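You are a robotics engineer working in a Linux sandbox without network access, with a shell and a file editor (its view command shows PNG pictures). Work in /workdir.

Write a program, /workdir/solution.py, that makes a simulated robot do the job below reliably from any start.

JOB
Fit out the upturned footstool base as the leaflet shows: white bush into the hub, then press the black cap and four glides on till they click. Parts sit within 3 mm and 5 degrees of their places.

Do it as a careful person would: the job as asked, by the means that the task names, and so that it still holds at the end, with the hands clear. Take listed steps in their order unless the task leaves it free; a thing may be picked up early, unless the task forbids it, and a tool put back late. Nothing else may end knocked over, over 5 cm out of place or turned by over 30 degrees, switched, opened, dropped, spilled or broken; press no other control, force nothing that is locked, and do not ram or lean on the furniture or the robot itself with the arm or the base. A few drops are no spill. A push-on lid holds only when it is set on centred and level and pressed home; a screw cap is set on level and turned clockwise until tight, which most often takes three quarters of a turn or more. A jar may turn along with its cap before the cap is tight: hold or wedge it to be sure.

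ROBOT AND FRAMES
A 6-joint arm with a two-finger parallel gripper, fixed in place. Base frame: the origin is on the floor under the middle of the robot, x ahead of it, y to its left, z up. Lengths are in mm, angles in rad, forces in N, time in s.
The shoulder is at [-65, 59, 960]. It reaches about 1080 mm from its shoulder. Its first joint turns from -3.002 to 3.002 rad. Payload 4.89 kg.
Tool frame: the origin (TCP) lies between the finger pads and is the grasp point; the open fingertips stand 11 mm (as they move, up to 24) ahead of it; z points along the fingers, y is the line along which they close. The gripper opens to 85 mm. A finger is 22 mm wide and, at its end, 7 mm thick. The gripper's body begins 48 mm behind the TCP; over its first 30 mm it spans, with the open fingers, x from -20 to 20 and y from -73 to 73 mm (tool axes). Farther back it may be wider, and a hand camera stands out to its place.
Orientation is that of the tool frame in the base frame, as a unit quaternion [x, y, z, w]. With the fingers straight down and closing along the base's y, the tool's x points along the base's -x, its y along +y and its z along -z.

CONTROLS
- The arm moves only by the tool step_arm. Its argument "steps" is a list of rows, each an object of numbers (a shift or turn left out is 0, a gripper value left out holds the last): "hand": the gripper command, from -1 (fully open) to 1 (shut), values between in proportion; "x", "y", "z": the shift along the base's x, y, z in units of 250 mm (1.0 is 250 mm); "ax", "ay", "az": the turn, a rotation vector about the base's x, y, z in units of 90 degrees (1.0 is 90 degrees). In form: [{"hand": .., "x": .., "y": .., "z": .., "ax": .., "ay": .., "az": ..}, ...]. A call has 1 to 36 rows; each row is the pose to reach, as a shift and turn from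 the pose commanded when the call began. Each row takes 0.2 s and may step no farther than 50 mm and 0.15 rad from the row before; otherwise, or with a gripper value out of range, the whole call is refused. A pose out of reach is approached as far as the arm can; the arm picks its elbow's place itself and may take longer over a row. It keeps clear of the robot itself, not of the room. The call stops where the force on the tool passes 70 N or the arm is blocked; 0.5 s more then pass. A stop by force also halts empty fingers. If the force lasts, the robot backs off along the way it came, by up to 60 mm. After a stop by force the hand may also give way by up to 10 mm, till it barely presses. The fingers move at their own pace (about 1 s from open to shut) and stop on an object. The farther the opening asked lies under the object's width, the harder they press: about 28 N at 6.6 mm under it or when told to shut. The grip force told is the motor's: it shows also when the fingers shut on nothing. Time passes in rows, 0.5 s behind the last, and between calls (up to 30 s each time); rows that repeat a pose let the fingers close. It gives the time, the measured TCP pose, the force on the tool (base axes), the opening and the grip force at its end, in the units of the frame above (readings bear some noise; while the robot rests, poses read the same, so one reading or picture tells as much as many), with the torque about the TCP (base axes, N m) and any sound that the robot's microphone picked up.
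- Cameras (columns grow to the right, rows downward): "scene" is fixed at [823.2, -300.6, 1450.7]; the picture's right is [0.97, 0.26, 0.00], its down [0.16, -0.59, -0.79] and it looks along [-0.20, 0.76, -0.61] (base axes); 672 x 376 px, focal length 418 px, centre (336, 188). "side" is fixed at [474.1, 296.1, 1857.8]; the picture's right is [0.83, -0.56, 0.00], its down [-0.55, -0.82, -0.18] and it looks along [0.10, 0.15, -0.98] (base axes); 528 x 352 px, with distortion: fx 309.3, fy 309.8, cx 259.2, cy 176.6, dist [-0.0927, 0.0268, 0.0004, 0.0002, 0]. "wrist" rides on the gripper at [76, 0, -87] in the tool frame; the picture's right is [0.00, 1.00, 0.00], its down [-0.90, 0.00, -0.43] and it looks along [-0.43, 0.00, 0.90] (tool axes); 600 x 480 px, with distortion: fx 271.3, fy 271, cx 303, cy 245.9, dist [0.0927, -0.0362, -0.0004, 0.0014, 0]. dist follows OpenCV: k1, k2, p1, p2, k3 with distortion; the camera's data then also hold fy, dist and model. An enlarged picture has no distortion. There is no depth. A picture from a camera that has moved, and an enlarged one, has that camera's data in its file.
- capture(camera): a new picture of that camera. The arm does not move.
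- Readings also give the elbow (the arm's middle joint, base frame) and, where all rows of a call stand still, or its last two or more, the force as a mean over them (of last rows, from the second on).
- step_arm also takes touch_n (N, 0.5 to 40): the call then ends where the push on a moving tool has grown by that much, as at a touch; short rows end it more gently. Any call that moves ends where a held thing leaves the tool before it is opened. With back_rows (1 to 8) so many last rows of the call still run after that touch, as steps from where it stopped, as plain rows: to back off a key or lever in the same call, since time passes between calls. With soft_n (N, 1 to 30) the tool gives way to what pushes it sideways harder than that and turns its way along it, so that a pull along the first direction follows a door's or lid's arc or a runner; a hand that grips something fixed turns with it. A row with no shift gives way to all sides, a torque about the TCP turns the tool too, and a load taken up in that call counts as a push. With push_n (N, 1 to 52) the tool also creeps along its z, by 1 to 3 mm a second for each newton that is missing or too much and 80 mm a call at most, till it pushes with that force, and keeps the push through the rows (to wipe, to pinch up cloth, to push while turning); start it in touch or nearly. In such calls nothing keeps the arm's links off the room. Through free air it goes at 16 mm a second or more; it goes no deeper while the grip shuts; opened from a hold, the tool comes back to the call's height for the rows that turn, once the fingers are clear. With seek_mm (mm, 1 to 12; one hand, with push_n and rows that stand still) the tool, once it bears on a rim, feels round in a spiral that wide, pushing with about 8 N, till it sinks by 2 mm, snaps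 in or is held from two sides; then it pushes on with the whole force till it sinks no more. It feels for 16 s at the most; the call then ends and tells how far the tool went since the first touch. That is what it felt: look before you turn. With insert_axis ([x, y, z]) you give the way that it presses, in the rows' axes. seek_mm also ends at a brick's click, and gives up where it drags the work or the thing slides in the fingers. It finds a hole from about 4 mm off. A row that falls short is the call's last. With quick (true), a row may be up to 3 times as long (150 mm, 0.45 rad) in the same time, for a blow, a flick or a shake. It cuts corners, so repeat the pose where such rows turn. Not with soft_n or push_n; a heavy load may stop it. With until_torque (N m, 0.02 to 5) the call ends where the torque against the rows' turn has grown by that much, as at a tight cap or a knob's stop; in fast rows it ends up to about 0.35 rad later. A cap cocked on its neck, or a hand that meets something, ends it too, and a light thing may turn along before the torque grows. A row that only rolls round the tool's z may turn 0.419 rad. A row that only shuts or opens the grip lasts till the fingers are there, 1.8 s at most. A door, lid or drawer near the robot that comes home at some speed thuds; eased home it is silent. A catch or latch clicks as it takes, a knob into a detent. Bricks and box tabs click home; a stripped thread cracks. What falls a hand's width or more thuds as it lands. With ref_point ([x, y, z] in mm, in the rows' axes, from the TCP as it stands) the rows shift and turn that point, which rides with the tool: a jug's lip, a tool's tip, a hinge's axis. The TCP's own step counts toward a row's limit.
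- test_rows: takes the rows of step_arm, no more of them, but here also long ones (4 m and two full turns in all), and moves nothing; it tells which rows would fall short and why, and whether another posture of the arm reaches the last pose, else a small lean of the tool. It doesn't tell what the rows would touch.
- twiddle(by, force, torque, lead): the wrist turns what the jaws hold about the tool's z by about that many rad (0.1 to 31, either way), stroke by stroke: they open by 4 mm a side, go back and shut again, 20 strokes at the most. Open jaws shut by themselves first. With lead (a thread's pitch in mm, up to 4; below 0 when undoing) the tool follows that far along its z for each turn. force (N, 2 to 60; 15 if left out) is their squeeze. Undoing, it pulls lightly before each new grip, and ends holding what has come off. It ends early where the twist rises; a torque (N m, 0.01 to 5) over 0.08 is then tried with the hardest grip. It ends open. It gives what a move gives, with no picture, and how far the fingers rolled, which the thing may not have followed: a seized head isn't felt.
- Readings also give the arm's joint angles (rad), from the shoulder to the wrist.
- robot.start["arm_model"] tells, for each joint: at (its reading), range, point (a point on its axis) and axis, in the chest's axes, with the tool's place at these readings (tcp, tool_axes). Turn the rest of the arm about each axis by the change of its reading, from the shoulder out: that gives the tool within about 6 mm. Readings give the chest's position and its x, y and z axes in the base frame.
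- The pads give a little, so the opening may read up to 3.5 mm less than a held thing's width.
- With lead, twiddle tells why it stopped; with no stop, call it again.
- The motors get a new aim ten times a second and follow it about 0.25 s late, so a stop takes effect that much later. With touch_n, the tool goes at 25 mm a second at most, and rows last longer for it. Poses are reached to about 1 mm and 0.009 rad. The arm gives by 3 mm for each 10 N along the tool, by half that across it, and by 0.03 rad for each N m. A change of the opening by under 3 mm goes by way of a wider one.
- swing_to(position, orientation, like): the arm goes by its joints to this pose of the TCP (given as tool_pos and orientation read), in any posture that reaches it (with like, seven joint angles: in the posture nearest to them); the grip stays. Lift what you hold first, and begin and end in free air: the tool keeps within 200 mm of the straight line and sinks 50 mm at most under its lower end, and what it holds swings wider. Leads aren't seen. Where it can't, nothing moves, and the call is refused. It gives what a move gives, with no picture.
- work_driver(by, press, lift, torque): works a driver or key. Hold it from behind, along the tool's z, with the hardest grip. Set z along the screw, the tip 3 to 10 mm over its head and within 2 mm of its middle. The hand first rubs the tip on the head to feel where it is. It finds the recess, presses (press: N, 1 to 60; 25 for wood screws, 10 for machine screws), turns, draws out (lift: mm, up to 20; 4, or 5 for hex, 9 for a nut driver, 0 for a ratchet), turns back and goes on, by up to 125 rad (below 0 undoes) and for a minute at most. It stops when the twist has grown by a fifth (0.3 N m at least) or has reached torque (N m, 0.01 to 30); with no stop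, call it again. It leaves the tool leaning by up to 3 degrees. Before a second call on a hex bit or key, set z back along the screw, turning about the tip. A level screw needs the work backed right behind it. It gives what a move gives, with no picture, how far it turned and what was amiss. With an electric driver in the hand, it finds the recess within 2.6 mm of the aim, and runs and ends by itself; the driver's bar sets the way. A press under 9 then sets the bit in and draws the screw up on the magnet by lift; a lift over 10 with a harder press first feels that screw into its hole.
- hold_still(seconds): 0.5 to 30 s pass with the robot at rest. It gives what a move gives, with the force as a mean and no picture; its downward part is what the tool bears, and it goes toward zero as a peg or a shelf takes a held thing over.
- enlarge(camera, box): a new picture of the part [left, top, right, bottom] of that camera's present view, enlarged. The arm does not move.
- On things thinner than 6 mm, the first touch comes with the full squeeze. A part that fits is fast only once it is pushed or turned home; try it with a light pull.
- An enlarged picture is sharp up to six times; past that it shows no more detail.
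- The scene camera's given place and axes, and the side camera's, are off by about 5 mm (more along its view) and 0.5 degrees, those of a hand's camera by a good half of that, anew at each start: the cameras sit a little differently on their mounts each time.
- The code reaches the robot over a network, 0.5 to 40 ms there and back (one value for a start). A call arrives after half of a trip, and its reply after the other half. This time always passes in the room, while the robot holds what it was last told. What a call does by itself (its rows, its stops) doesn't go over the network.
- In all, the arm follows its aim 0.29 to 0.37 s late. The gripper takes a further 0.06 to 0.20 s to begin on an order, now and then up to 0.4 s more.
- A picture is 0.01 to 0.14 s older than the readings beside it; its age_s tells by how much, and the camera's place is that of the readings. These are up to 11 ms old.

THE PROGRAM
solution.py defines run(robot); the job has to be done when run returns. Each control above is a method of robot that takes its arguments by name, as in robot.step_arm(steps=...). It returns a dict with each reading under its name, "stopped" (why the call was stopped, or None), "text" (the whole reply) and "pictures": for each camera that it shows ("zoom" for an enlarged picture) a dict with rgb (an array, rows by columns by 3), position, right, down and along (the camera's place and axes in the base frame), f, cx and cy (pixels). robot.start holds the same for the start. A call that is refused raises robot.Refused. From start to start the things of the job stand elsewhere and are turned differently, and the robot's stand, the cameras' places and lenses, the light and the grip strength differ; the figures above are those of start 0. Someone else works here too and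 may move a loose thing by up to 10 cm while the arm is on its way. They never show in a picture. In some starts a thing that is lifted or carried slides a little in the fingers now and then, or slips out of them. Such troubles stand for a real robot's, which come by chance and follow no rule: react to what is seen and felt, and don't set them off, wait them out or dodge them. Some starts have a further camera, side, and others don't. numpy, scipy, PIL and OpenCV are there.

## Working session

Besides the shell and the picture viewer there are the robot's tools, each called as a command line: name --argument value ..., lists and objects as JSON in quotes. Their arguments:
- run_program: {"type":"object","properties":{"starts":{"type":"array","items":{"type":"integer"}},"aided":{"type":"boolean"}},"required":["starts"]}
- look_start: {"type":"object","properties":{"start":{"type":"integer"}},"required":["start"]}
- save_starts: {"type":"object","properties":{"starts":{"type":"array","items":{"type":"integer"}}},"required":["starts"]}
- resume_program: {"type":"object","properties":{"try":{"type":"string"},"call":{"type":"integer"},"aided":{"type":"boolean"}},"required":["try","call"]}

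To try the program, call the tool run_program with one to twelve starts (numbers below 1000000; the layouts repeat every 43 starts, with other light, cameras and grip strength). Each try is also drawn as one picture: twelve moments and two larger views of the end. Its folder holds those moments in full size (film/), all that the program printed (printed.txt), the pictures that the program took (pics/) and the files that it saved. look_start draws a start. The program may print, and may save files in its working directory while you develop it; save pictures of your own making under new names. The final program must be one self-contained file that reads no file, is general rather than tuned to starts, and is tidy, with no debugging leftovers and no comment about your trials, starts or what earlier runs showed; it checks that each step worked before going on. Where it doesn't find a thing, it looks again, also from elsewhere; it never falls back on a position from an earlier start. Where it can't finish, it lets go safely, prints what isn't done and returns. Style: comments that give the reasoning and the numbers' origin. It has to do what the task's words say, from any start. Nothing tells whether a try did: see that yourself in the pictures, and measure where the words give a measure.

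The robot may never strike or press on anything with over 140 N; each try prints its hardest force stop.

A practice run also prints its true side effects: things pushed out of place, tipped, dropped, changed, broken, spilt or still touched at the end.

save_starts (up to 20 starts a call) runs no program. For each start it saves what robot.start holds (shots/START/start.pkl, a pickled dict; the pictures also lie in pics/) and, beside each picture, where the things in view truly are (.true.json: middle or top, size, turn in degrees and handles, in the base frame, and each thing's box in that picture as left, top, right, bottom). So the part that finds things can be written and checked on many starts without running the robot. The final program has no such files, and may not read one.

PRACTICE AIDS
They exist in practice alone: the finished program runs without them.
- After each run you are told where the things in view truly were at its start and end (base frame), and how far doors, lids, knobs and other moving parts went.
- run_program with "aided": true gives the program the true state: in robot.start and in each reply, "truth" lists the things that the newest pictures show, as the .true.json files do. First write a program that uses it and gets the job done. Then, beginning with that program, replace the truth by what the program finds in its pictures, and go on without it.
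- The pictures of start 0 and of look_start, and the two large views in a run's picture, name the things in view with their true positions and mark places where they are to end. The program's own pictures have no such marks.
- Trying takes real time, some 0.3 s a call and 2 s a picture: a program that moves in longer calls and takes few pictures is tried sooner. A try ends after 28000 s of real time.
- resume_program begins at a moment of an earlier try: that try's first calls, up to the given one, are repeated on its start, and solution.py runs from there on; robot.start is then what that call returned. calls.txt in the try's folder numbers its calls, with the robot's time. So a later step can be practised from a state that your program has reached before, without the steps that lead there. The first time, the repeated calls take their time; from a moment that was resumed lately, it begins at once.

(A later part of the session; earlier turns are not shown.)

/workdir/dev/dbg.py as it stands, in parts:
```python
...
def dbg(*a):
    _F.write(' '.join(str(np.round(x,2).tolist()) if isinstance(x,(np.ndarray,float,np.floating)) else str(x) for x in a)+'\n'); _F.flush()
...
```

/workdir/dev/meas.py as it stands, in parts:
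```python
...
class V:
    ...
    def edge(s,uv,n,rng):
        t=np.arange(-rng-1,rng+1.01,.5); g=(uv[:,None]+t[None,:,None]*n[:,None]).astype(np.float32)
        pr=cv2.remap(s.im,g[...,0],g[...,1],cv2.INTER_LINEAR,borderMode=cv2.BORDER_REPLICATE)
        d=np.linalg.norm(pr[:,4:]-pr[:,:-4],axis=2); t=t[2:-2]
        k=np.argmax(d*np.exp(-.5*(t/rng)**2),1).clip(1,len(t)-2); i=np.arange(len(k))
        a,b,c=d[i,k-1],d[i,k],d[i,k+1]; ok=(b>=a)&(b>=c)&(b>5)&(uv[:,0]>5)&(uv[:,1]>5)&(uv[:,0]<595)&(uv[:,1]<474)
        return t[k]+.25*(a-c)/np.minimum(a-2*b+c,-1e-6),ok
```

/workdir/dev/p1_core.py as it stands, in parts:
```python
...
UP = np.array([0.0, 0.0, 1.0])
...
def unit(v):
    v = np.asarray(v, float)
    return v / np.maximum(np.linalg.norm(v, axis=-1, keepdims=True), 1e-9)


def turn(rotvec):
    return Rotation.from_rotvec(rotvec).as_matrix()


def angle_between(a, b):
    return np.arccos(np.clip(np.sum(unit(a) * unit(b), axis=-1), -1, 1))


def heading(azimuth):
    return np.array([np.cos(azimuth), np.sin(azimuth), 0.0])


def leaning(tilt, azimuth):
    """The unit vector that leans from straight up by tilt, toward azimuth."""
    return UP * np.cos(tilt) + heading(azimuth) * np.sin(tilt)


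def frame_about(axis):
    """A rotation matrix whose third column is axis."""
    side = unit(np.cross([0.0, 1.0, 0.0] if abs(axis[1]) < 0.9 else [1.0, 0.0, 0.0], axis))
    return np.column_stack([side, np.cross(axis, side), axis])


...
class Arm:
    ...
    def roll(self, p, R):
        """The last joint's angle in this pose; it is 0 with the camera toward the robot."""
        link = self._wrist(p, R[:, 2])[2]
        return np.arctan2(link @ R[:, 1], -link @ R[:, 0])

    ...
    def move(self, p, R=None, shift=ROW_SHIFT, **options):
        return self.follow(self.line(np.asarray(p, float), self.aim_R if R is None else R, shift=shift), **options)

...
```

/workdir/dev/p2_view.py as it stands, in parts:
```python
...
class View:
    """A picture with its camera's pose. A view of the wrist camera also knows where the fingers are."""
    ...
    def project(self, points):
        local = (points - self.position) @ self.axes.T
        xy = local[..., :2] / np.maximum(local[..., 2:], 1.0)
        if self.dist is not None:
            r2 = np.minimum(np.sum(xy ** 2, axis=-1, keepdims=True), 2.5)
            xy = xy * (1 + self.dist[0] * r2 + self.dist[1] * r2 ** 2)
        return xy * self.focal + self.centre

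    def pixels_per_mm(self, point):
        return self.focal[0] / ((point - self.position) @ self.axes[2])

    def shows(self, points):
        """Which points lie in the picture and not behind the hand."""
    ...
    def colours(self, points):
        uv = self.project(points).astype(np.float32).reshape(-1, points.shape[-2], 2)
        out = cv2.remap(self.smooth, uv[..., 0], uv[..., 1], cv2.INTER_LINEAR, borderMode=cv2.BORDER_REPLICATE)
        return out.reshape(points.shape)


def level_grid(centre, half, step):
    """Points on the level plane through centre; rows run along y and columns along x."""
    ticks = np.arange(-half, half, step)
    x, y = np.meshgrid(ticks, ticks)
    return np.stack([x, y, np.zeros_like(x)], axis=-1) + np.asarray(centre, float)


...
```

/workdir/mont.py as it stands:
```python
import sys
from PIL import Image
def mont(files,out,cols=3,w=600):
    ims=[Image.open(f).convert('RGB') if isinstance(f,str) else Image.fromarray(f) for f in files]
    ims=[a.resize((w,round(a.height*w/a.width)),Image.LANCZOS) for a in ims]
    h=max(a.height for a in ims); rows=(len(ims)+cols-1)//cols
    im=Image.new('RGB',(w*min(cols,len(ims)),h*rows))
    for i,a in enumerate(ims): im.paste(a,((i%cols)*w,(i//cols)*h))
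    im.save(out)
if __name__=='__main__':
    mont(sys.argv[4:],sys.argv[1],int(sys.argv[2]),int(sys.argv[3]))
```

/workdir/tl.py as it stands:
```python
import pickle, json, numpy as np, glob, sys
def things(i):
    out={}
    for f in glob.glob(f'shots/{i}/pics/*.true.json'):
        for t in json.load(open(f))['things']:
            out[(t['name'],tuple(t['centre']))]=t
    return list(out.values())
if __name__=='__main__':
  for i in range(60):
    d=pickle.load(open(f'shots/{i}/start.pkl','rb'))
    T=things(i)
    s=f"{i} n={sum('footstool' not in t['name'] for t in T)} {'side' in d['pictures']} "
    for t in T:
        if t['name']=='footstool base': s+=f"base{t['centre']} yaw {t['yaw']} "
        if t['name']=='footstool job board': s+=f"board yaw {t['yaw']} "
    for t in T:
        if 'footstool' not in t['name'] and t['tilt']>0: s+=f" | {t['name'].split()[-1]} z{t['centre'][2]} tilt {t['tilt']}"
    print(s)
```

run_program --starts '[1,6,8,13,16,20,28,33,37,42]' --aided true

```text
start 1: the program ran to its end; ended at 10 s after 10 calls; force stops 0; side effects: none; picture: runs/008_start1/film.png
truly, at the start (base frame, mm): white hub bush middle [494.0, 811.0, 763.0], turned 137.0 degrees; black post cap middle [786.0, 271.0, 758.0], turned 20.0 degrees; grey foot glide middle [375.0, 645.0, 763.0], turned 45.0 degrees; grey foot glide middle [409.0, 718.0, 762.0], turned 78.0 degrees; grey foot glide middle [852.0, 282.0, 751.0], turned -90.0 degrees; grey foot glide middle [873.0, 453.0, 762.0], turned -5.0 degrees
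truly, at the end (base frame, mm): white hub bush middle [494.0, 811.0, 763.0], turned 137.0 degrees; black post cap middle [786.0, 271.0, 758.0], turned 20.0 degrees; grey foot glide middle [375.0, 645.0, 763.0], turned 45.0 degrees; grey foot glide middle [409.0, 718.0, 762.0], turned 78.0 degrees; grey foot glide middle [852.0, 282.0, 751.0], turned -90.0 degrees; grey foot glide middle [873.0, 453.0, 762.0], turned -5.0 degrees; footstool base middle [629.0, 516.0, 799.0], turned -45.0 degrees; footstool job board middle [629.0, 516.0, 753.0], turned -45.0 degrees

start 6: the program ran to its end; ended at 10 s after 10 calls; force stops 0; side effects: none; picture: runs/008_start6/film.png
truly, at the start (base frame, mm): white hub bush middle [578.0, 745.0, 763.0], turned 89.0 degrees; black post cap middle [915.0, 460.0, 758.0], turned 128.0 degrees; grey foot glide middle [352.0, 595.0, 762.0], turned 47.0 degrees; grey foot glide middle [518.0, 790.0, 750.0], turned 42.0 degrees; grey foot glide middle [727.0, 199.0, 762.0], turned -112.0 degrees; grey foot glide middle [829.0, 278.0, 762.0], turned -121.0 degrees; footstool base middle [665.0, 481.0, 799.0], turned -45.0 degrees
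truly, at the end (base frame, mm): white hub bush middle [578.0, 745.0, 763.0], turned 89.0 degrees; black post cap middle [915.0, 460.0, 758.0], turned 128.0 degrees; grey foot glide middle [352.0, 595.0, 762.0], turned 47.0 degrees; grey foot glide middle [518.0, 790.0, 750.0], turned 42.0 degrees; grey foot glide middle [727.0, 199.0, 762.0], turned -112.0 degrees; grey foot glide middle [829.0, 278.0, 762.0], turned -121.0 degrees; footstool base middle [665.0, 481.0, 799.0], turned -45.0 degrees; footstool job board middle [665.0, 481.0, 753.0], turned -45.0 degrees

start 8: the program ran to its end; ended at 9 s after 10 calls; force stops 0; side effects: none; picture: runs/008_start8/film.png
truly, at the start (base frame, mm): white hub bush middle [441.0, 694.0, 763.0], turned -57.0 degrees; black post cap middle [718.0, 210.0, 758.0], turned -66.0 degrees; grey foot glide middle [315.0, 511.0, 762.0], turned -152.0 degrees; grey foot glide middle [332.0, 623.0, 762.0], turned 141.0 degrees; grey foot glide middle [742.0, 116.0, 751.0], turned 127.0 degrees; grey foot glide middle [722.0, 303.0, 762.0], turned 148.0 degrees; footstool base middle [559.0, 445.0, 799.0], turned -45.0 degrees; footstool job board middle [559.0, 445.0, 753.0], turned -45.0 degrees
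truly, at the end (base frame, mm): white hub bush middle [441.0, 694.0, 763.0], turned -57.0 degrees; black post cap middle [718.0, 210.0, 758.0], turned -66.0 degrees; grey foot glide middle [315.0, 511.0, 762.0], turned -152.0 degrees; grey foot glide middle [332.0, 623.0, 762.0], turned 141.0 degrees; grey foot glide middle [742.0, 116.0, 751.0], turned 127.0 degrees; grey foot glide middle [722.0, 303.0, 762.0], turned 148.0 degrees; footstool base middle [559.0, 445.0, 799.0], turned -45.0 degrees; footstool job board middle [559.0, 445.0, 753.0], turned -45.0 degrees

start 13: the program ran to its end; ended at 11 s after 10 calls; force stops 0; side effects: none; picture: runs/008_start13/film.png
truly, at the start (base frame, mm): white hub bush middle [483.0, 761.0, 757.0], turned -154.0 degrees; black post cap middle [694.0, 205.0, 758.0], turned -130.0 degrees; grey foot glide middle [571.0, 740.0, 762.0], turned 158.0 degrees; grey foot glide middle [350.0, 497.0, 762.0], turned -121.0 degrees; grey foot glide middle [739.0, 301.0, 762.0], turned -127.0 degrees; grey foot glide middle [934.0, 358.0, 762.0], turned 160.0 degrees
truly, at the end (base frame, mm): white hub bush middle [483.0, 761.0, 757.0], turned -154.0 degrees; black post cap middle [694.0, 205.0, 758.0], turned -130.0 degrees; grey foot glide middle [571.0, 740.0, 762.0], turned 158.0 degrees; grey foot glide middle [350.0, 497.0, 762.0], turned -121.0 degrees; grey foot glide middle [739.0, 301.0, 762.0], turned -127.0 degrees; grey foot glide middle [934.0, 358.0, 762.0], turned 160.0 degrees; footstool base middle [629.0, 445.0, 799.0], turned -45.0 degrees; footstool job board middle [629.0, 445.0, 753.0], turned -45.0 degrees

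start 16: the program ran to its end; ended at 9 s after 10 calls; force stops 0; side effects: none; picture: runs/008_start16/film.png
truly, at the start (base frame, mm): white hub bush middle [713.0, -449.0, 763.0], turned 53.0 degrees; black post cap middle [205.0, -607.0, 758.0], turned 91.0 degrees; grey foot glide middle [625.0, -488.0, 762.0], turned -179.0 degrees; grey foot glide middle [616.0, -436.0, 762.0], turned -179.0 degrees; grey foot glide middle [229.0, -555.0, 762.0], turned 132.0 degrees; grey foot glide middle [111.0, -438.0, 762.0], turned 123.0 degrees
truly, at the end (base frame, mm): white hub bush middle [713.0, -449.0, 763.0], turned 53.0 degrees; black post cap middle [205.0, -607.0, 758.0], turned 91.0 degrees; grey foot glide middle [625.0, -488.0, 762.0], turned -179.0 degrees; grey foot glide middle [616.0, -436.0, 762.0], turned -179.0 degrees; grey foot glide middle [229.0, -555.0, 762.0], turned 132.0 degrees; grey foot glide middle [111.0, -438.0, 762.0], turned 123.0 degrees; footstool base middle [420.0, -460.0, 799.0], turned 180.0 degrees; footstool job board middle [420.0, -460.0, 753.0], turned -180.0 degrees

start 20: the program ran to its end; ended at 8 s after 10 calls; force stops 0; side effects: none; picture: runs/008_start20/film.png
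truly, at the start (base frame, mm): white hub bush middle [422.0, 653.0, 763.0], turned 52.0 degrees; black post cap middle [526.0, 125.0, 758.0], turned 168.0 degrees; grey foot glide middle [674.0, 609.0, 762.0], turned -96.0 degrees; grey foot glide middle [620.0, 650.0, 762.0], turned 110.0 degrees; grey foot glide middle [593.0, 101.0, 751.0], turned -133.0 degrees; grey foot glide middle [446.0, 146.0, 762.0], turned -35.0 degrees; footstool base middle [560.0, 420.0, 799.0], turned -90.0 degrees
truly, at the end (base frame, mm): white hub bush middle [422.0, 653.0, 763.0], turned 52.0 degrees; black post cap middle [526.0, 125.0, 758.0], turned 168.0 degrees; grey foot glide middle [674.0, 609.0, 762.0], turned -96.0 degrees; grey foot glide middle [620.0, 650.0, 762.0], turned 110.0 degrees; grey foot glide middle [593.0, 101.0, 751.0], turned -133.0 degrees; grey foot glide middle [446.0, 146.0, 762.0], turned -35.0 degrees; footstool base middle [560.0, 420.0, 799.0], turned -90.0 degrees; footstool job board middle [560.0, 420.0, 753.0], turned -90.0 degrees

start 28: the program ran to its end; ended at 9 s after 10 calls; force stops 0; side effects: none; picture: runs/008_start28/film.png
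truly, at the start (base frame, mm): white hub bush middle [422.0, 683.0, 752.0], turned 89.0 degrees; black post cap middle [921.0, 215.0, 754.0], turned 163.0 degrees; grey foot glide middle [570.0, 665.0, 762.0], turned 101.0 degrees; grey foot glide middle [337.0, 506.0, 762.0], turned 75.0 degrees; grey foot glide middle [846.0, 327.0, 762.0], turned 120.0 degrees; grey foot glide middle [907.0, 301.0, 762.0], turned 51.0 degrees; footstool base middle [629.0, 375.0, 799.0], turned -45.0 degrees
truly, at the end (base frame, mm): white hub bush middle [422.0, 683.0, 752.0], turned 89.0 degrees; black post cap middle [921.0, 215.0, 754.0], turned 163.0 degrees; grey foot glide middle [570.0, 665.0, 762.0], turned 101.0 degrees; grey foot glide middle [337.0, 506.0, 762.0], turned 75.0 degrees; grey foot glide middle [846.0, 327.0, 762.0], turned 120.0 degrees; grey foot glide middle [907.0, 301.0, 762.0], turned 51.0 degrees; footstool base middle [629.0, 375.0, 799.0], turned -45.0 degrees; footstool job board middle [629.0, 375.0, 753.0], turned -45.0 degrees

start 33: the program ran to its end; ended at 10 s after 10 calls; force stops 0; side effects: none; picture: runs/008_start33/film.png
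truly, at the start (base frame, mm): white hub bush middle [534.0, 745.0, 763.0], turned 50.0 degrees; black post cap middle [739.0, 193.0, 758.0], turned -10.0 degrees; grey foot glide middle [472.0, 547.0, 762.0], turned -158.0 degrees; grey foot glide middle [362.0, 633.0, 750.0], turned -30.0 degrees; grey foot glide middle [772.0, 305.0, 762.0], turned -58.0 degrees; grey foot glide middle [812.0, 204.0, 762.0], turned -69.0 degrees; footstool base middle [665.0, 481.0, 799.0], turned -45.0 degrees
truly, at the end (base frame, mm): white hub bush middle [534.0, 745.0, 763.0], turned 50.0 degrees; black post cap middle [739.0, 193.0, 758.0], turned -10.0 degrees; grey foot glide middle [472.0, 547.0, 762.0], turned -158.0 degrees; grey foot glide middle [362.0, 633.0, 750.0], turned -30.0 degrees; grey foot glide middle [772.0, 305.0, 762.0], turned -58.0 degrees; grey foot glide middle [812.0, 204.0, 762.0], turned -69.0 degrees; footstool base middle [665.0, 481.0, 799.0], turned -45.0 degrees; footstool job board middle [665.0, 481.0, 753.0], turned -45.0 degrees

start 37: the program ran to its end; ended at 9 s after 10 calls; force stops 0; side effects: none; picture: runs/008_start37/film.png
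truly, at the start (base frame, mm): white hub bush middle [459.0, 599.0, 763.0], turned 18.0 degrees; black post cap middle [872.0, 239.0, 754.0], turned -123.0 degrees; grey foot glide middle [558.0, 681.0, 762.0], turned -52.0 degrees; grey foot glide middle [479.0, 817.0, 751.0], turned 161.0 degrees; grey foot glide middle [905.0, 298.0, 762.0], turned -50.0 degrees; grey foot glide middle [776.0, 230.0, 762.0], turned -158.0 degrees; footstool base middle [700.0, 516.0, 799.0], turned -45.0 degrees; footstool job board middle [700.0, 516.0, 753.0], turned -45.0 degrees
truly, at the end (base frame, mm): white hub bush middle [459.0, 599.0, 763.0], turned 18.0 degrees; black post cap middle [872.0, 239.0, 754.0], turned -123.0 degrees; grey foot glide middle [558.0, 681.0, 762.0], turned -52.0 degrees; grey foot glide middle [479.0, 817.0, 751.0], turned 161.0 degrees; grey foot glide middle [905.0, 298.0, 762.0], turned -50.0 degrees; grey foot glide middle [776.0, 230.0, 762.0], turned -158.0 degrees; footstool base middle [700.0, 516.0, 799.0], turned -45.0 degrees; footstool job board middle [700.0, 516.0, 753.0], turned -45.0 degrees

start 42: the program ran to its end; ended at 9 s after 10 calls; force stops 0; side effects: none; picture: runs/008_start42/film.png
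truly, at the start (base frame, mm): white hub bush middle [670.0, 439.0, 763.0], turned -121.0 degrees; black post cap middle [554.0, -101.0, 753.0], turned -102.0 degrees; grey foot glide middle [491.0, 554.0, 752.0], turned 10.0 degrees; grey foot glide middle [548.0, 522.0, 762.0], turned -11.0 degrees; grey foot glide middle [662.0, 38.0, 762.0], turned 11.0 degrees; grey foot glide middle [411.0, -19.0, 762.0], turned -86.0 degrees; footstool base middle [560.0, 220.0, 799.0], turned -90.0 degrees; footstool job board middle [560.0, 220.0, 753.0], turned -90.0 degrees
truly, at the end (base frame, mm): white hub bush middle [670.0, 439.0, 763.0], turned -121.0 degrees; black post cap middle [554.0, -101.0, 753.0], turned -102.0 degrees; grey foot glide middle [491.0, 554.0, 752.0], turned 10.0 degrees; grey foot glide middle [548.0, 522.0, 762.0], turned -11.0 degrees; grey foot glide middle [662.0, 38.0, 762.0], turned 11.0 degrees; grey foot glide middle [411.0, -19.0, 762.0], turned -86.0 degrees; footstool base middle [560.0, 220.0, 799.0], turned -90.0 degrees; footstool job board middle [560.0, 220.0, 753.0], turned -90.0 degrees
```

```bash
cd /workdir; cat > dev/lib.py <<'E'
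import sys,glob,pickle,os
os.environ.setdefault('OMP_NUM_THREADS','1'); os.environ.setdefault('OPENBLAS_NUM_THREADS','1')
sys.path.insert(0,'/workdir')
from mont import mont
for f in sorted(glob.glob('/workdir/dev/p[0-9]_*.py')): exec(compile(open(f).read(),f,'exec'))
np.set_printoptions(suppress=True,precision=2,linewidth=170)
def loadv(run,i):
    d=pickle.load(open(f'/workdir/runs/{run}/v{i:03d}.pkl','rb')); p=dict(d['pic']); p['rgb']=cv2.imdecode(p['rgb'],1)
    v=View(p,d['tcp'],d['opening'],d['mount']); v.truth=d['truth']; return v
def start(i): return pickle.load(open(f'/workdir/shots/{i}/start.pkl','rb'))
E
cat runs/008_start13/dbg.txt | cut -c1-150; grep -h -o "{'name': 'footstool leaflet[^}]*}" runs/008*/dbg.txt | sort -u | head; cd dev; python3 -c "
from lib import *
ims=[]
for s in (1,6,8,13,16,20,28,33,37,42):
    v=loadv(f'008_start{s}',0); T=eval(open(f'../runs/008_start{s}/dbg.txt').read().split('\n')[2])
    b=[t for t in T if t['name']=='footstool base'][0]; c=np.array(b['centre']); c[2]=740
    G=level_grid([0,0,0],750,2.5)[130:-110]@turn(UP*np.radians(b['yaw'])).T+c
    im=(v.colours(G)*v.shows(G)[...,None]).astype(np.uint8)[::-1].copy()
    for x in range(0,600,40): im[::8,x]=255
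    for y in range(30,360,40): im[y,::8]=255
    ims.append(im)
mont(ims,'../pics/a.png',3,600)
"
```

```text
rough [635.22, 429.66, 750.0]
[0.438, 0.372, 0.0, 1.059, 1.433, 1.571, -0.201] -0.2 111.13 None
[{'name': 'footstool base', 'centre': [629.0, 445.0, 799.0], 'size': [297.0, 297.0, 97.0], 'yaw': -45.0, 'tilt': 0, 'foot_top_z': [751.0, 848.0]}, {'n
[0.855, 0.433, 0.0, 1.197, 1.632, 1.569, 0.07] 0.07 141.35 None
[0.108, 0.618, 0.0, 0.909, 1.525, 1.574, -0.674] -0.67 83.04 None
```

View /workdir/pics/a.png

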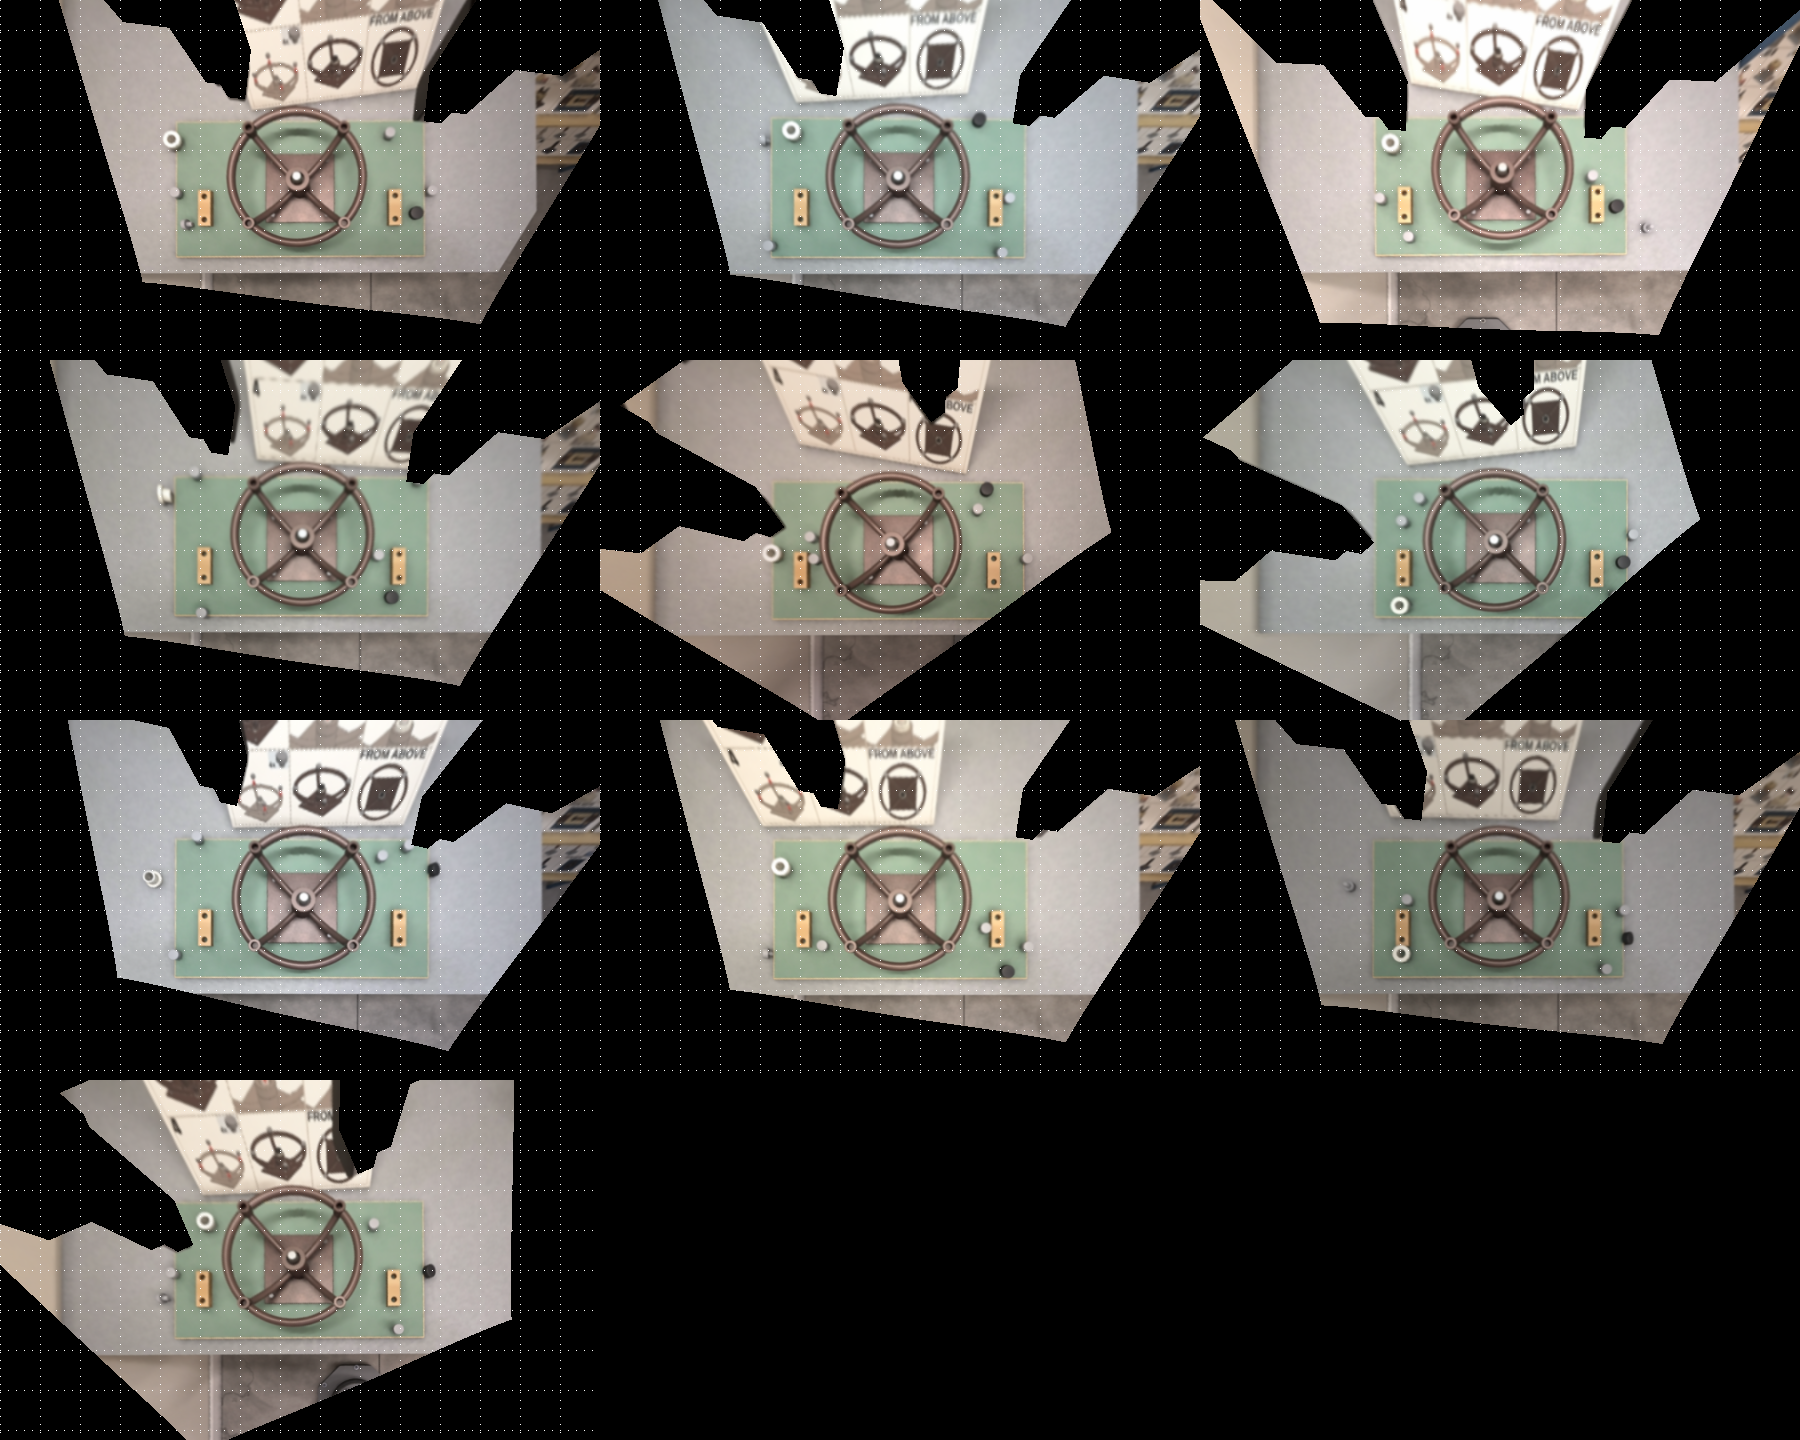

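```bash
cd /workdir; cat > dev/p3_shape.py <<'E'


# ------------------------------------------------------------------------------------------------ shapes and their fit

class Shape:
    """A solid of revolution. Its profile runs anticlockwise through corners (radius, height along the axis, sharp).

    A sharp corner shows as an edge from any side; a rounded one only where it bounds the silhouette.
    """

    def __init__(self, profile, spacing=1.5):
        corners = np.array(profile, float)
        r, h = corners[:, 0], corners[:, 1]
        self.radius, self.low, self.high = r.max(), h.min(), h.max()
        sides = np.roll(corners[:, :2], -1, axis=0) - corners[:, :2]
        normals = unit(sides[:, ::-1] * [1, -1])
        rims, walls, skin = [], [], []
        for k in range(len(corners)):
            for phi in np.linspace(0, 2 * np.pi, int(2 * np.pi * r[k] / spacing), endpoint=False):
                rims.append((r[k], h[k], phi, corners[k, 2], *normals[k - 1], *normals[k]))
            count = int(np.linalg.norm(sides[k]) / spacing)
            for t in (np.arange(count) + 0.5) / max(count, 1):
                at = corners[k, :2] + t * sides[k]
                if at[0] > 0:
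                    skin += [(*at, phi, *normals[k]) for phi in np.arange(12) * np.pi / 6]
                    if normals[k, 0] > 0.3:
                        walls.append((*at, *normals[k], *unit(sides[k])))
        self.rims, self.walls, self.skin = np.array(rims).T, np.array(walls).reshape(-1, 6).T, np.array(skin).T
        # The section as a bitmap of 0.1 mm cells, shrunk a little so that a ray may graze the surface.
        section = np.zeros((int((self.high - self.low) * 10) + 9, int(self.radius * 10) + 9), np.uint8)
        cv2.fillPoly(section, [np.round(np.column_stack([r, h - self.low + 0.4]) * 10).astype(np.int32)], 1)
        self.section = cv2.erode(section, np.ones((3, 3), np.uint8)).astype(bool)

    def _unhidden(self, points, eye):
        steps = np.array([0.7, 1.5, 3, 5, 7, 9.5, 12, 15, 18, 22, 26, 31])[:, None, None]
        x, y, z = np.moveaxis(points + steps * unit(eye - points), -1, 0)
        row = np.clip((z - self.low + 0.4) * 10 + 0.5, 0, self.section.shape[0] - 1).astype(int)
        column = np.minimum(np.hypot(x, y) * 10 + 0.5, self.section.shape[1] - 1).astype(int)
        return ~self.section[row, column].any(axis=0)

    def outline(self, centre, axis, camera):
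        """Points on the edges seen from camera, and for each the direction across the edge and the line of sight."""
        frame = frame_about(axis)
        eye = (camera - centre) @ frame
        r, h, phi, sharp, r0, h0, r1, h1 = self.rims
        cos, sin = np.cos(phi), np.sin(phi)
        out, up = eye[0] * cos + eye[1] * sin - r, eye[2] - h
        faces = (r0 * out + h0 * up > 0).astype(int) + (r1 * out + h1 * up > 0)      # how many face the camera
        keep = (faces == 1) | ((faces == 2) & (sharp > 0))
        points = [np.column_stack([r * cos, r * sin, h])[keep]]
        tangents = [np.column_stack([-sin, cos, 0 * h])[keep]]
        # A wall shows two straight lines, where the line of sight grazes it.
        r, h, nr, nh, tr, th = self.walls
        reach = (r - nh * (eye[2] - h) / nr) / max(np.hypot(eye[0], eye[1]), 1e-6)
        keep = np.abs(reach) < 1
        for sign in (-1, 1):
            phi = np.arctan2(eye[1], eye[0]) + sign * np.arccos(np.clip(reach, -1, 1))
            cos, sin = np.cos(phi), np.sin(phi)
            points.append(np.column_stack([r * cos, r * sin, h])[keep])
            tangents.append(np.column_stack([tr * cos, tr * sin, th])[keep])
        points, tangents = np.concatenate(points), np.concatenate(tangents)
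        keep = self._unhidden(points, eye)
        points, tangents = points[keep], tangents[keep]
        return centre + points @ frame.T, unit(np.cross(points - eye, tangents)) @ frame.T

    def surface(self, centre, axis, camera):
        """Points on the faces seen from camera."""
        frame = frame_about(axis)
        eye = (camera - centre) @ frame
        r, h, phi, nr, nh = self.skin
        points = np.column_stack([r * np.cos(phi), r * np.sin(phi), h])
        normals = np.column_stack([nr * np.cos(phi), nr * np.sin(phi), nh])
        keep = (np.sum(normals * unit(eye - points), axis=1) > 0.3) & self._unhidden(points, eye)
        return centre + points[keep] @ frame.T

    def drop(self, axis):
        """How far the shape reaches below its centre."""
        return np.max(self.rims[0] * np.hypot(axis[0], axis[1]) - self.rims[1] * axis[2])


def edge_field(view, grid, step):
    """The picture's edges on a level grid, as complex numbers: twice the gradient's angle, with a length up to 1.

    Doubling the angle makes light-to-dark and dark-to-light alike, and lets unrelated edges cancel in a sum.
    """
    colours = cv2.GaussianBlur(view.colours(grid), (0, 0), 0.7)
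    dy, dx = np.gradient(colours, axis=(0, 1))
    field = np.mean((dx + 1j * dy) ** 2, axis=-1)
    seen = np.kron(view.shows(grid[::2, ::2]), np.ones((2, 2), bool))[:len(grid), :len(grid)]
    noise = np.median(np.abs(field[seen])) if seen.any() else 1.0
    return (seen * field / (np.abs(field) + 8 * noise + step ** 2)).astype(np.complex64)


def best_shift(field, grid, step, camera, points, normals, reach):
    """Slides an outline over an edge field by up to reach. Returns the summed agreement and the best shift."""
    plane = grid[0, 0, 2]
    on_plane = camera + (points - camera) * ((plane - camera[2]) / (points[:, 2] - camera[2]))[:, None]
    cells = int(reach / step)
    column, row = np.clip(np.round((on_plane - grid[0, 0])[:, :2] / step).astype(int), cells, len(grid) - cells - 1).T
    windows = np.lib.stride_tricks.sliding_window_view(field, (2 * cells + 1,) * 2)[row - cells, column - cells]
    phase = np.exp(-2j * np.arctan2(normals[:, 1], normals[:, 0])).astype(np.complex64)
    agreement = np.einsum("k,kij->ij", phase, windows).real
    i, j = np.unravel_index(np.argmax(agreement), agreement.shape)
    return agreement[i, j], np.array([j - cells, i - cells, 0]) * step


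def measure_edges(view, points, normals, reach):
    """For the points of an outline that the view shows: how far off, along its normal, the picture's edge lies."""
    seen = view.shows(points)
    points, normals = points[seen], normals[seen]
    if len(points) == 0:
        return points, normals, np.zeros(0), np.zeros(0, bool)
    step = 0.5 / view.pixels_per_mm(points[0])
    count = int(reach / step) + 5
    ticks = np.arange(-count, count + 1) * step
    colours = view.colours(points[:, None] + ticks[:, None] * normals[:, None])
    slope = np.linalg.norm(colours[:, 4:] - colours[:, :-4], axis=-1)
    before, here, after = slope[:, :-2], slope[:, 1:-1], slope[:, 2:]
    ticks = ticks[3:-3]
    peak = (here >= before) & (here > after) & (here > max(3.0, 2.5 * np.percentile(slope, 30)))
    best = np.argmax(peak * np.sqrt(here) * np.exp(-0.8 * (ticks / reach) ** 2), axis=1)
    pick = np.arange(len(points)), best
    between = 0.5 * (before[pick] - after[pick]) / np.minimum(before[pick] - 2 * here[pick] + after[pick], -1e-6)
    return points, normals, ticks[best] + np.clip(between, -1, 1) * step, peak[pick]


def robust_step(jacobian, offsets, reach, spread):
    """A least-squares step that discounts far edges. spread is how far each unknown may be expected to move."""
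    step = np.zeros(len(spread))
    for _ in range(4):
        weights = 1 / (1 + ((offsets - jacobian @ step) / (0.3 * reach)) ** 2)
        weighted = jacobian.T * weights
        step = np.linalg.solve(weighted @ jacobian + np.diag((reach / np.array(spread)) ** 2), weighted @ offsets)
    return step


def edge_share(view, shape, centre, axis):
    """The share of the visible outline that lies on an edge of the picture, and the number of points looked at."""
    tolerance = 0.2 + 0.6 / view.pixels_per_mm(centre)
    points, normals = shape.outline(centre, axis, view.position)
    _, _, offsets, found = measure_edges(view, points, normals, tolerance)
    if len(found) < 0.3 * len(points):
        return 0.0
    return np.mean(found & (np.abs(offsets) < tolerance))


def fit_shape(views, shape, centre, axis, frame=np.eye(3), spread=(3, 3, 3, 0.2, 0.2, 0.2), reach=2.5):
    """Pulls a shape's pose onto the edges in the views. spread holds shifts and turns in the axes of frame."""
    for reach in np.geomspace(reach, 0.45, 8):
        rows, offsets = [], []
        for view in views:
            points, normals, offset, found = measure_edges(view, *shape.outline(centre, axis, view.position), reach)
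            rows.append(np.hstack([normals @ frame, np.cross(points - centre, normals) @ frame])[found])
            offsets.append(offset[found])
        step = robust_step(np.concatenate(rows), np.concatenate(offsets), reach, spread)
        centre, axis = centre + frame @ step[:3], turn(frame @ step[3:]) @ axis
    return centre, axis, min(edge_share(view, shape, centre, axis) for view in views)
E
cat > dev/p4_things.py <<'E'


# ----------------------------------------------------------------------------------------------------- the job's things

# A kind of part. Its axis points up when it is fitted, and heights count from its centre.
#   band: the heights between which the fingers hold it     seat: the height of the face that comes to rest
#   side_tilts: how it can lie on its side                  brightness: its range against what lies around it
#   lead: how far it is on its seat's post or in its socket when it is home
Kind = namedtuple("Kind", "name shape band seat side_tilts brightness lead")

BUSH = Kind("white bush", Shape([(10.3, -11.2, 1), (11.1, -12, 1), (13.6, -12, 1), (14.4, -11.2, 1), (14.4, 4, 1),
                                 (19.2, 4, 1), (20, 4.8, 1), (20, 11.2, 1), (19.2, 12, 1), (11.1, 12, 1),
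                                 (10.3, 11.2, 1)]),
            (4.8, 11.2), 4.0, (69,), (1.0, 4.0), 32.0)
CAP = Kind("black cap", Shape([(0, 1, 0), (10.2, 1, 0), (10.2, -6.2, 0), (11, -7, 1), (15.4, -7, 0), (16, -6.4, 0),
                               (16, 5, 0), (15.4, 6.4, 0), (14, 7, 0), (0, 7, 0)]),
           (-6.4, 5.0), -7.0, (90,), (0.0, 0.55), 8.0)
GLIDE = Kind("glide", Shape([(0, -11, 0), (4.5, -11, 1), (6, -9.3, 0), (6, 0, 1), (12.5, 0, 1), (11.8, 9.3, 0),
                             (11.3, 10.5, 1), (10.2, 11, 0), (0, 11, 0)]),
             (0.0, 9.3), 0.0, (57, 95), (0.5, 1.9), 11.0)
KINDS = (BUSH, CAP, GLIDE)

# The seats, with heights from their top faces. The hub has its steel post in the middle.
SOCKET = Shape([(0, -13, 0), (12.5, -13, 0), (12.5, -0.9, 0), (11.6, 0, 1), (7.2, 0, 1), (6.3, -0.9, 1),
                (6.3, -12, 0), (0, -12, 0)], spacing=1.0)
HUB = Shape([(0, -17, 0), (25.5, -17, 0), (25.5, -0.8, 0), (24.7, 0, 1), (15.2, 0, 1), (14.6, -0.6, 0),
             (14.6, -16, 0), (10, -16, 0), (10, 14, 0), (8, 16, 1), (0, 16, 0)])
POST = Shape([(0, 0, 0), (10, 0, 0), (10, 14, 0), (8, 16, 1), (0, 16, 0)], spacing=0.8)

# The base and the board under it; heights from the board's top.
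RING_RADIUS, TUBE_RADIUS, RING_HEIGHT = 137.5, 11.0, 84.0
SOCKET_HEIGHT, HUB_HEIGHT = 96.5, 75.0
BOARD_HALF, BOARD_THICKNESS = np.array([310.0, 170.0]), 11.0

Part = namedtuple("Part", "kind centre axis")


def likely_axes(kind, spacing):
    """The axes of a part that stands, lies upside down or on its side, or is tipped over the board's edge."""
    axes = [UP, -UP]
    for tilt in np.radians((*kind.side_tilts, 30, *((15, 45, 75, 115, 150) if spacing < 0.3 else ()))):
        count = int(2 * np.pi * np.sin(tilt) / spacing)
        axes += [leaning(tilt, azimuth) for azimuth in np.arange(count) * 2 * np.pi / count]
    return axes


def chroma(rgb):
    """Log colour ratios: (green against red and blue, red against blue)."""
    r, g, b = np.moveaxis(np.log(np.asarray(rgb) + 10.0), -1, 0)
    return np.stack([g - (r + b) / 2, r - b], axis=-1)


def scan(view, kind, near, reach, step, spacing):
    """Tries a part's likely poses around a point of one view. Returns (agreement, pose) from best to worst."""
    grid = level_grid(near, kind.shape.radius * 1.6 + reach + 2, step)
    field = edge_field(view, grid, step)
    found = []
    for axis in likely_axes(kind, spacing):
        points, normals = kind.shape.outline(near, axis, view.position)
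        total, shift = best_shift(field, grid, step, view.position, points, normals, reach)
        # Each point has to earn its place, so a pose that explains more edges beats one that explains a few well.
        found.append((total - 0.3 * len(points), total / len(points), Part(kind, near + shift, axis)))
    return [entry[1:] for entry in sorted(found, key=lambda entry: -entry[0])]


def colour_fits(view, part, grey):
    """Whether the part has its kind's colour: no tint against the bench's grey, and the right brightness."""
    points = part.kind.shape.surface(part.centre, part.axis, view.position)
    around = part.centre + np.array([heading(a) * r for a in np.arange(24) * np.pi / 12 for r in (32, 42)])
    points, around = points[view.shows(points)], around[view.shows(around)]
    if len(points) < 8 or len(around) < 8:
        return False
    colours = view.colours(points)
    ratio = np.median(colours.mean(axis=1)) / np.median(view.colours(around).mean(axis=1))
    tinted = np.any(np.abs(chroma(colours) - grey) > [0.07, 0.2], axis=1)
    return part.kind.brightness[0] < ratio < part.kind.brightness[1] and tinted.mean() < 0.3


def spot_parts(view, centre, half, grey, allowed):
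    """The likely parts in one view of a level square, as (agreement, part)."""
    grid = level_grid(centre, half, 1.0)
    field = edge_field(view, grid, 1.0)
    # Whichever way a part lies, most of its outline runs round its centre, 9 to 21 mm out.
    offset = level_grid(np.zeros(3), 24, 1.0)[1:, 1:]
    distance, phase = np.linalg.norm(offset, axis=-1), 2 * np.arctan2(offset[..., 1], offset[..., 0])
    roundness = np.zeros(field.shape)
    for radius in (11.5, 15.5, 19.0):
        ring = np.exp(-0.5 * ((distance - radius) / 1.8) ** 2)
        ring /= ring.sum()
        roundness = np.maximum(roundness, cv2.filter2D(field.real, -1, ring * np.cos(phase))
                               + cv2.filter2D(field.imag, -1, ring * np.sin(phase)))
    untinted = np.all(np.abs(chroma(view.colours(grid)) - grey) < [0.07, 0.2], axis=-1)
    roundness *= ndimage.uniform_filter(untinted.astype(float), 25) > 0.3
    peaks = (roundness == ndimage.maximum_filter(roundness, 17)) & (roundness > 0.1)
    found = []
    for near in grid[peaks][allowed(grid[peaks])]:
        for kind in KINDS:
            agreement, part = scan(view, kind, near, 8, 1.0, 0.4)[0]
            if agreement > 0.3 and colour_fits(view, part, grey):
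                found.append((agreement, part))
    return found
E
cat > dev/t1.py <<'E'
from lib import *
import time
from tl import things
os.chdir('/workdir')
for s in map(int,sys.argv[1:]):
    T=eval(open(f'runs/008_start{s}/dbg.txt').read().split('\n')[2])
    b=[t for t in T if t['name']=='footstool base'][0]; c=np.array(b['centre']); c[2]=751; u=heading(np.radians(b['yaw'])); w=np.cross(UP,u)
    v=loadv(f'008_start{s}',0); P=np.array([c+u*a+w*bb for a in (-450,-400,-350,350,400,450) for bb in range(-150,150,20)]); grey=np.median(chroma(v.colours(P[v.shows(P)])),axis=0)
    gs=np.median(chroma(v.colours(c+np.array([u*a+w*-140 for a in range(-250,250,10)]))),axis=0)-grey; bs=np.median(chroma(v.colours(c+np.array([u*a+w*-50 for a in range(-25,25,5)]))),axis=0)-grey
    tr=[t for t in things(s) if 'footstool' not in t['name']]; F=[]; t0=time.time()
    for i,(a,bb) in enumerate(((-1,-1),(-1,1),(1,-1),(1,1))):
        v=loadv(f'008_start{s}',i+1)
        F+=spot_parts(v,c+u*a*270+w*bb*95+UP*8,200,grey,lambda P:(abs((P-c)@w)<200))
    F.sort(key=lambda e:-e[0]); good={}; bad=[]
    for sc,p in F:
        d=[np.linalg.norm((p.centre-t['centre'])[:2]) for t in tr]; k=np.argmin(d)
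        if d[k]<15 and p.kind.name.split()[-1] in tr[k]['name']: good.setdefault(k,f"{p.kind.name[-5:]} {sc:.2f} {np.degrees(angle_between(p.axis,UP)):.0f}/{tr[k]['tilt']}")
        else: bad.append(f"{p.kind.name[-5:]} {sc:.2f} ({(p.centre-c)@u:.0f},{(p.centre-c)@w:.0f}) d{d[k]:.0f}")
    print(s,f'{time.time()-t0:.0f}s',grey,gs,bs,len(good),list(good.values()),'\n    BAD',len(bad),bad[:5])
E
cd dev; python3 t1.py 1 6 8 13 16 > /tmp/o1 & python3 t1.py 20 28 33 37 42; wait; cat /tmp/o1
```

```text
20 19s [ 0.01 -0.01] [ 0.13 -0.03] [-0.03  0.13] 5 [' bush 0.97 0/0', 'glide 0.95 0/0', 'glide 0.94 30/0', 'glide 0.86 30/0', 'glide 0.78 30/0'] 
    BAD 43 ['glide 0.43 (297,-34) d2', 'glide 0.41 (130,-181) d159', 'glide 0.40 (247,-182) d73', 'glide 0.40 (183,-181) d113', 'glide 0.39 (194,-179) d103']
28 17s [-0.01 -0.03] [ 0.13 -0.03] [-0.03  0.13] 5 ['glide 0.91 0/0', 'k cap 0.91 30/31', 'glide 0.82 30/0', 'glide 0.71 0/0', 'glide 0.70 0/0'] 
    BAD 50 ['glide 0.78 (-361,75) d5', 'glide 0.68 (-242,178) d16', 'glide 0.41 (-237,-177) d88', 'glide 0.41 (-289,-176) d63', 'glide 0.41 (253,-180) d281']
33 16s [0.   0.07] [ 0.13 -0.02] [-0.03  0.14] 4 ['glide 0.96 0/0', 'glide 0.93 0/0', 'glide 0.89 0/0', 'glide 0.49 30/57'] 
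    BAD 45 ['glide 0.62 (-276,107) d13', 'glide 0.42 (131,-183) d129', 'glide 0.41 (-315,17) d84', 'glide 0.40 (-238,-183) d109', 'glide 0.40 (-315,17) d85']
37 18s [-0.    0.03] [ 0.14 -0.02] [-0.03  0.13] 6 [' bush 0.98 0/0', 'glide 0.94 0/0', 'glide 0.93 30/0', 'k cap 0.90 30/35', 'glide 0.81 30/0', 'glide 0.62 180/180'] 
    BAD 50 ['k cap 0.42 (433,140) d200', ' bush 0.42 (296,-10) d3', 'glide 0.41 (-199,-180) d74', 'k cap 0.41 (-97,159) d186', 'glide 0.41 (-246,-180) d70']
42 19s [-0.01  0.06] [ 0.13 -0.02] [-0.02  0.14] 5 ['k cap 0.93 30/27', 'glide 0.92 0/0', 'glide 0.90 0/0', 'glide 0.86 30/0', 'glide 0.38 95/95'] 
    BAD 48 ['glide 0.70 (-220,122) d12', 'glide 0.49 (-131,176) d110', 'glide 0.46 (-174,174) d78', 'glide 0.46 (-173,174) d79', 'glide 0.45 (-153,175) d93']
1 20s [-0.01  0.07] [ 0.13 -0.02] [-0.03  0.15] 4 ['glide 0.86 0/0', 'glide 0.81 0/0', 'glide 0.78 30/0', 'glide 0.46 95/95'] 
    BAD 54 ['glide 0.65 (-305,111) d2', ' bush 0.46 (-124,188) d195', 'glide 0.46 (282,-62) d2', 'glide 0.44 (-124,198) d199', ' bush 0.44 (319,-15) d8']
6 16s [ 0.   -0.05] [ 0.13 -0.03] [-0.03  0.14] 5 ['k cap 0.97 0/0', 'glide 0.94 0/0', 'glide 0.93 0/0', 'glide 0.93 0/0', 'glide 0.50 30/57'] 
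    BAD 39 ['glide 0.67 (-249,130) d5', 'glide 0.42 (130,-178) d116', 'glide 0.41 (-291,-178) d39', 'glide 0.41 (-245,-178) d69', 'glide 0.39 (-323,46) d69']
8 18s [-0.02  0.06] [ 0.13 -0.03] [-0.04  0.14] 5 ['glide 0.96 0/0', 'glide 0.93 0/0', ' bush 0.92 0/0', 'glide 0.92 30/0', 'glide 0.59 180/180'] 
    BAD 47 ['glide 0.61 (-259,111) d18', 'glide 0.42 (233,-176) d130', 'glide 0.42 (-291,-173) d86', 'glide 0.41 (159,182) d176', 'glide 0.41 (-180,-172) d60']
13 18s [0.   0.03] [ 0.13 -0.03] [-0.03  0.13] 4 ['glide 0.94 0/0', 'glide 0.92 30/0', 'glide 0.59 0/0', ' bush 0.49 69/70'] 
    BAD 55 ['glide 0.67 (-245,186) d19', 'glide 0.61 (281,173) d20', 'glide 0.43 (-320,124) d8', 'glide 0.42 (183,-176) d62', 'glide 0.41 (-195,-177) d42']
16 22s [-0.01  0.12] [ 0.13 -0.02] [-0.03  0.12] 6 ['k cap 0.97 0/0', ' bush 0.94 0/0', 'glide 0.93 0/0', 'glide 0.91 30/0', 'glide 0.83 0/0', 'glide 0.82 30/0'] 
    BAD 47 ['glide 0.45 (314,5) d27', 'glide 0.44 (316,62) d84', 'glide 0.43 (315,141) d100', 'glide 0.43 (314,5) d27', 'glide 0.42 (317,88) d110']
```

```bash
cd /workdir/dev; cat >> lib.py <<'E'
def draw(v,shape,c,a,size=None,col=(0,255,255),w=300):
    P,N=shape.outline(c,a,v.position); P=P[v.shows(P)]; size=size or shape.radius*3.4
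    m=v.project(c); h=v.pixels_per_mm(c)*size/2; k=w/(2*h)
    M=np.array([[k,0,w/2-k*m[0]],[0,k,w/2-k*m[1]]]); im=cv2.warpAffine(v.rgb,M,(w,w),flags=cv2.INTER_CUBIC)
    for u in (v.project(P)-m)*k+w/2: cv2.circle(im,(int(u[0]*16),int(u[1]*16)),12,col,-1,cv2.LINE_AA,4)
    return im
E
cat > t2.py <<'E'
from lib import *
from tl import things
os.chdir('/workdir'); ims=[]
for s in (1,6,8,13,20,28,33,42):
    T=eval(open(f'runs/008_start{s}/dbg.txt').read().split('\n')[2])
    b=[t for t in T if t['name']=='footstool base'][0]; c=np.array(b['centre']); c[2]=751; u=heading(np.radians(b['yaw'])); w=np.cross(UP,u)
    v=loadv(f'008_start{s}',0); P=np.array([c+u*a+w*bb for a in (-450,-400,-350,350,400,450) for bb in range(-150,150,20)]); grey=np.median(chroma(v.colours(P[v.shows(P)])),axis=0)
    for t in things(s):
        if 'footstool' in t['name'] or ('glide' in t['name'] and t['tilt']==0): continue
        P=np.array(t['centre']); v=loadv(f'008_start{s}',1+2*int((P-c)@u>0)+int((P-c)@w>0)); k=[k for k in KINDS if k.name.split()[-1] in t['name']][0]
        sc,p=scan(v,k,P,10,1.,.4)[0]; ims.append(draw(v,k.shape,p.centre,p.axis,80,w=200))
        S=k.shape.surface(p.centre,p.axis,v.position); col=v.colours(S); ar=p.centre + np.array([heading(a) * r for a in np.arange(24) * np.pi / 12 for r in (32, 42)])
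        print(s,k.name[-5:],'%.2f'%sc,grey,np.median(col,0),np.median(chroma(col),0)-grey,'%.2f'%(np.median(col.mean(1))/np.median(v.colours(ar).mean(1))))
mont(ims,'pics/a.png',8,200)
E
python3 t2.py
```

```text
1  bush 0.89 [-0.01  0.07] [136.14 126.38 112.53] [0.03 0.09] 1.04
1 k cap 0.91 [-0.01  0.07] [91.1  83.6  81.08] [-0.01  0.03] 0.67
1 glide 0.52 [-0.01  0.07] [121.86 114.02 112.12] [-0.    0.01] 1.11
6  bush 0.92 [ 0.   -0.05] [136.35 141.37 129.36] [0.03 0.09] 0.99
6 k cap 0.97 [ 0.   -0.05] [60.19 61.29 63.27] [-0.    0.01] 0.38
6 glide 0.49 [ 0.   -0.05] [134.11 137.37 140.3 ] [-0.    0.01] 0.85
8  bush 0.94 [-0.02  0.06] [159.63 153.93 135.71] [0.03 0.1 ] 0.99
8 k cap 0.90 [-0.02  0.06] [114.61 106.61 104.52] [-0.01  0.02] 0.67
8 glide 0.62 [-0.02  0.06] [169.79 161.61 162.29] [-0.01 -0.01] 0.91
13  bush 0.52 [0.   0.03] [208.24 200.01 183.95] [0.02 0.06] 1.26
13 k cap 0.65 [0.   0.03] [97.76 94.7  91.87] [-0.    0.02] 0.68
20  bush 0.98 [ 0.01 -0.01] [191.67 188.41 175.28] [0.02 0.1 ] 1.96
20 k cap 0.91 [ 0.01 -0.01] [80.65 81.07 80.82] [-0.    0.01] 0.62
28  bush 0.86 [-0.01 -0.03] [138.08 134.98 128.97] [0.02 0.09] 0.72
28 k cap 0.92 [-0.01 -0.03] [43.18 43.92 47.44] [-0.01 -0.04] 0.27
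33  bush 0.93 [0.   0.07] [167.53 162.27 142.06] [0.03 0.09] 1.14
33 k cap 0.92 [0.   0.07] [87.66 83.18 79.2 ] [-0.    0.02] 0.64
33 glide 0.48 [0.   0.07] [112.57 107.54 100.42] [0.   0.03] 0.80
42  bush 0.93 [-0.01  0.06] [137.3  128.93 111.85] [0.04 0.1 ] 0.93
42 k cap 0.94 [-0.01  0.06] [49.36 46.02 45.6 ] [-0.01  0.01] 0.33
42 glide 0.39 [-0.01  0.06] [139.82 134.49 131.62] [-0.  0.] 1.04
```

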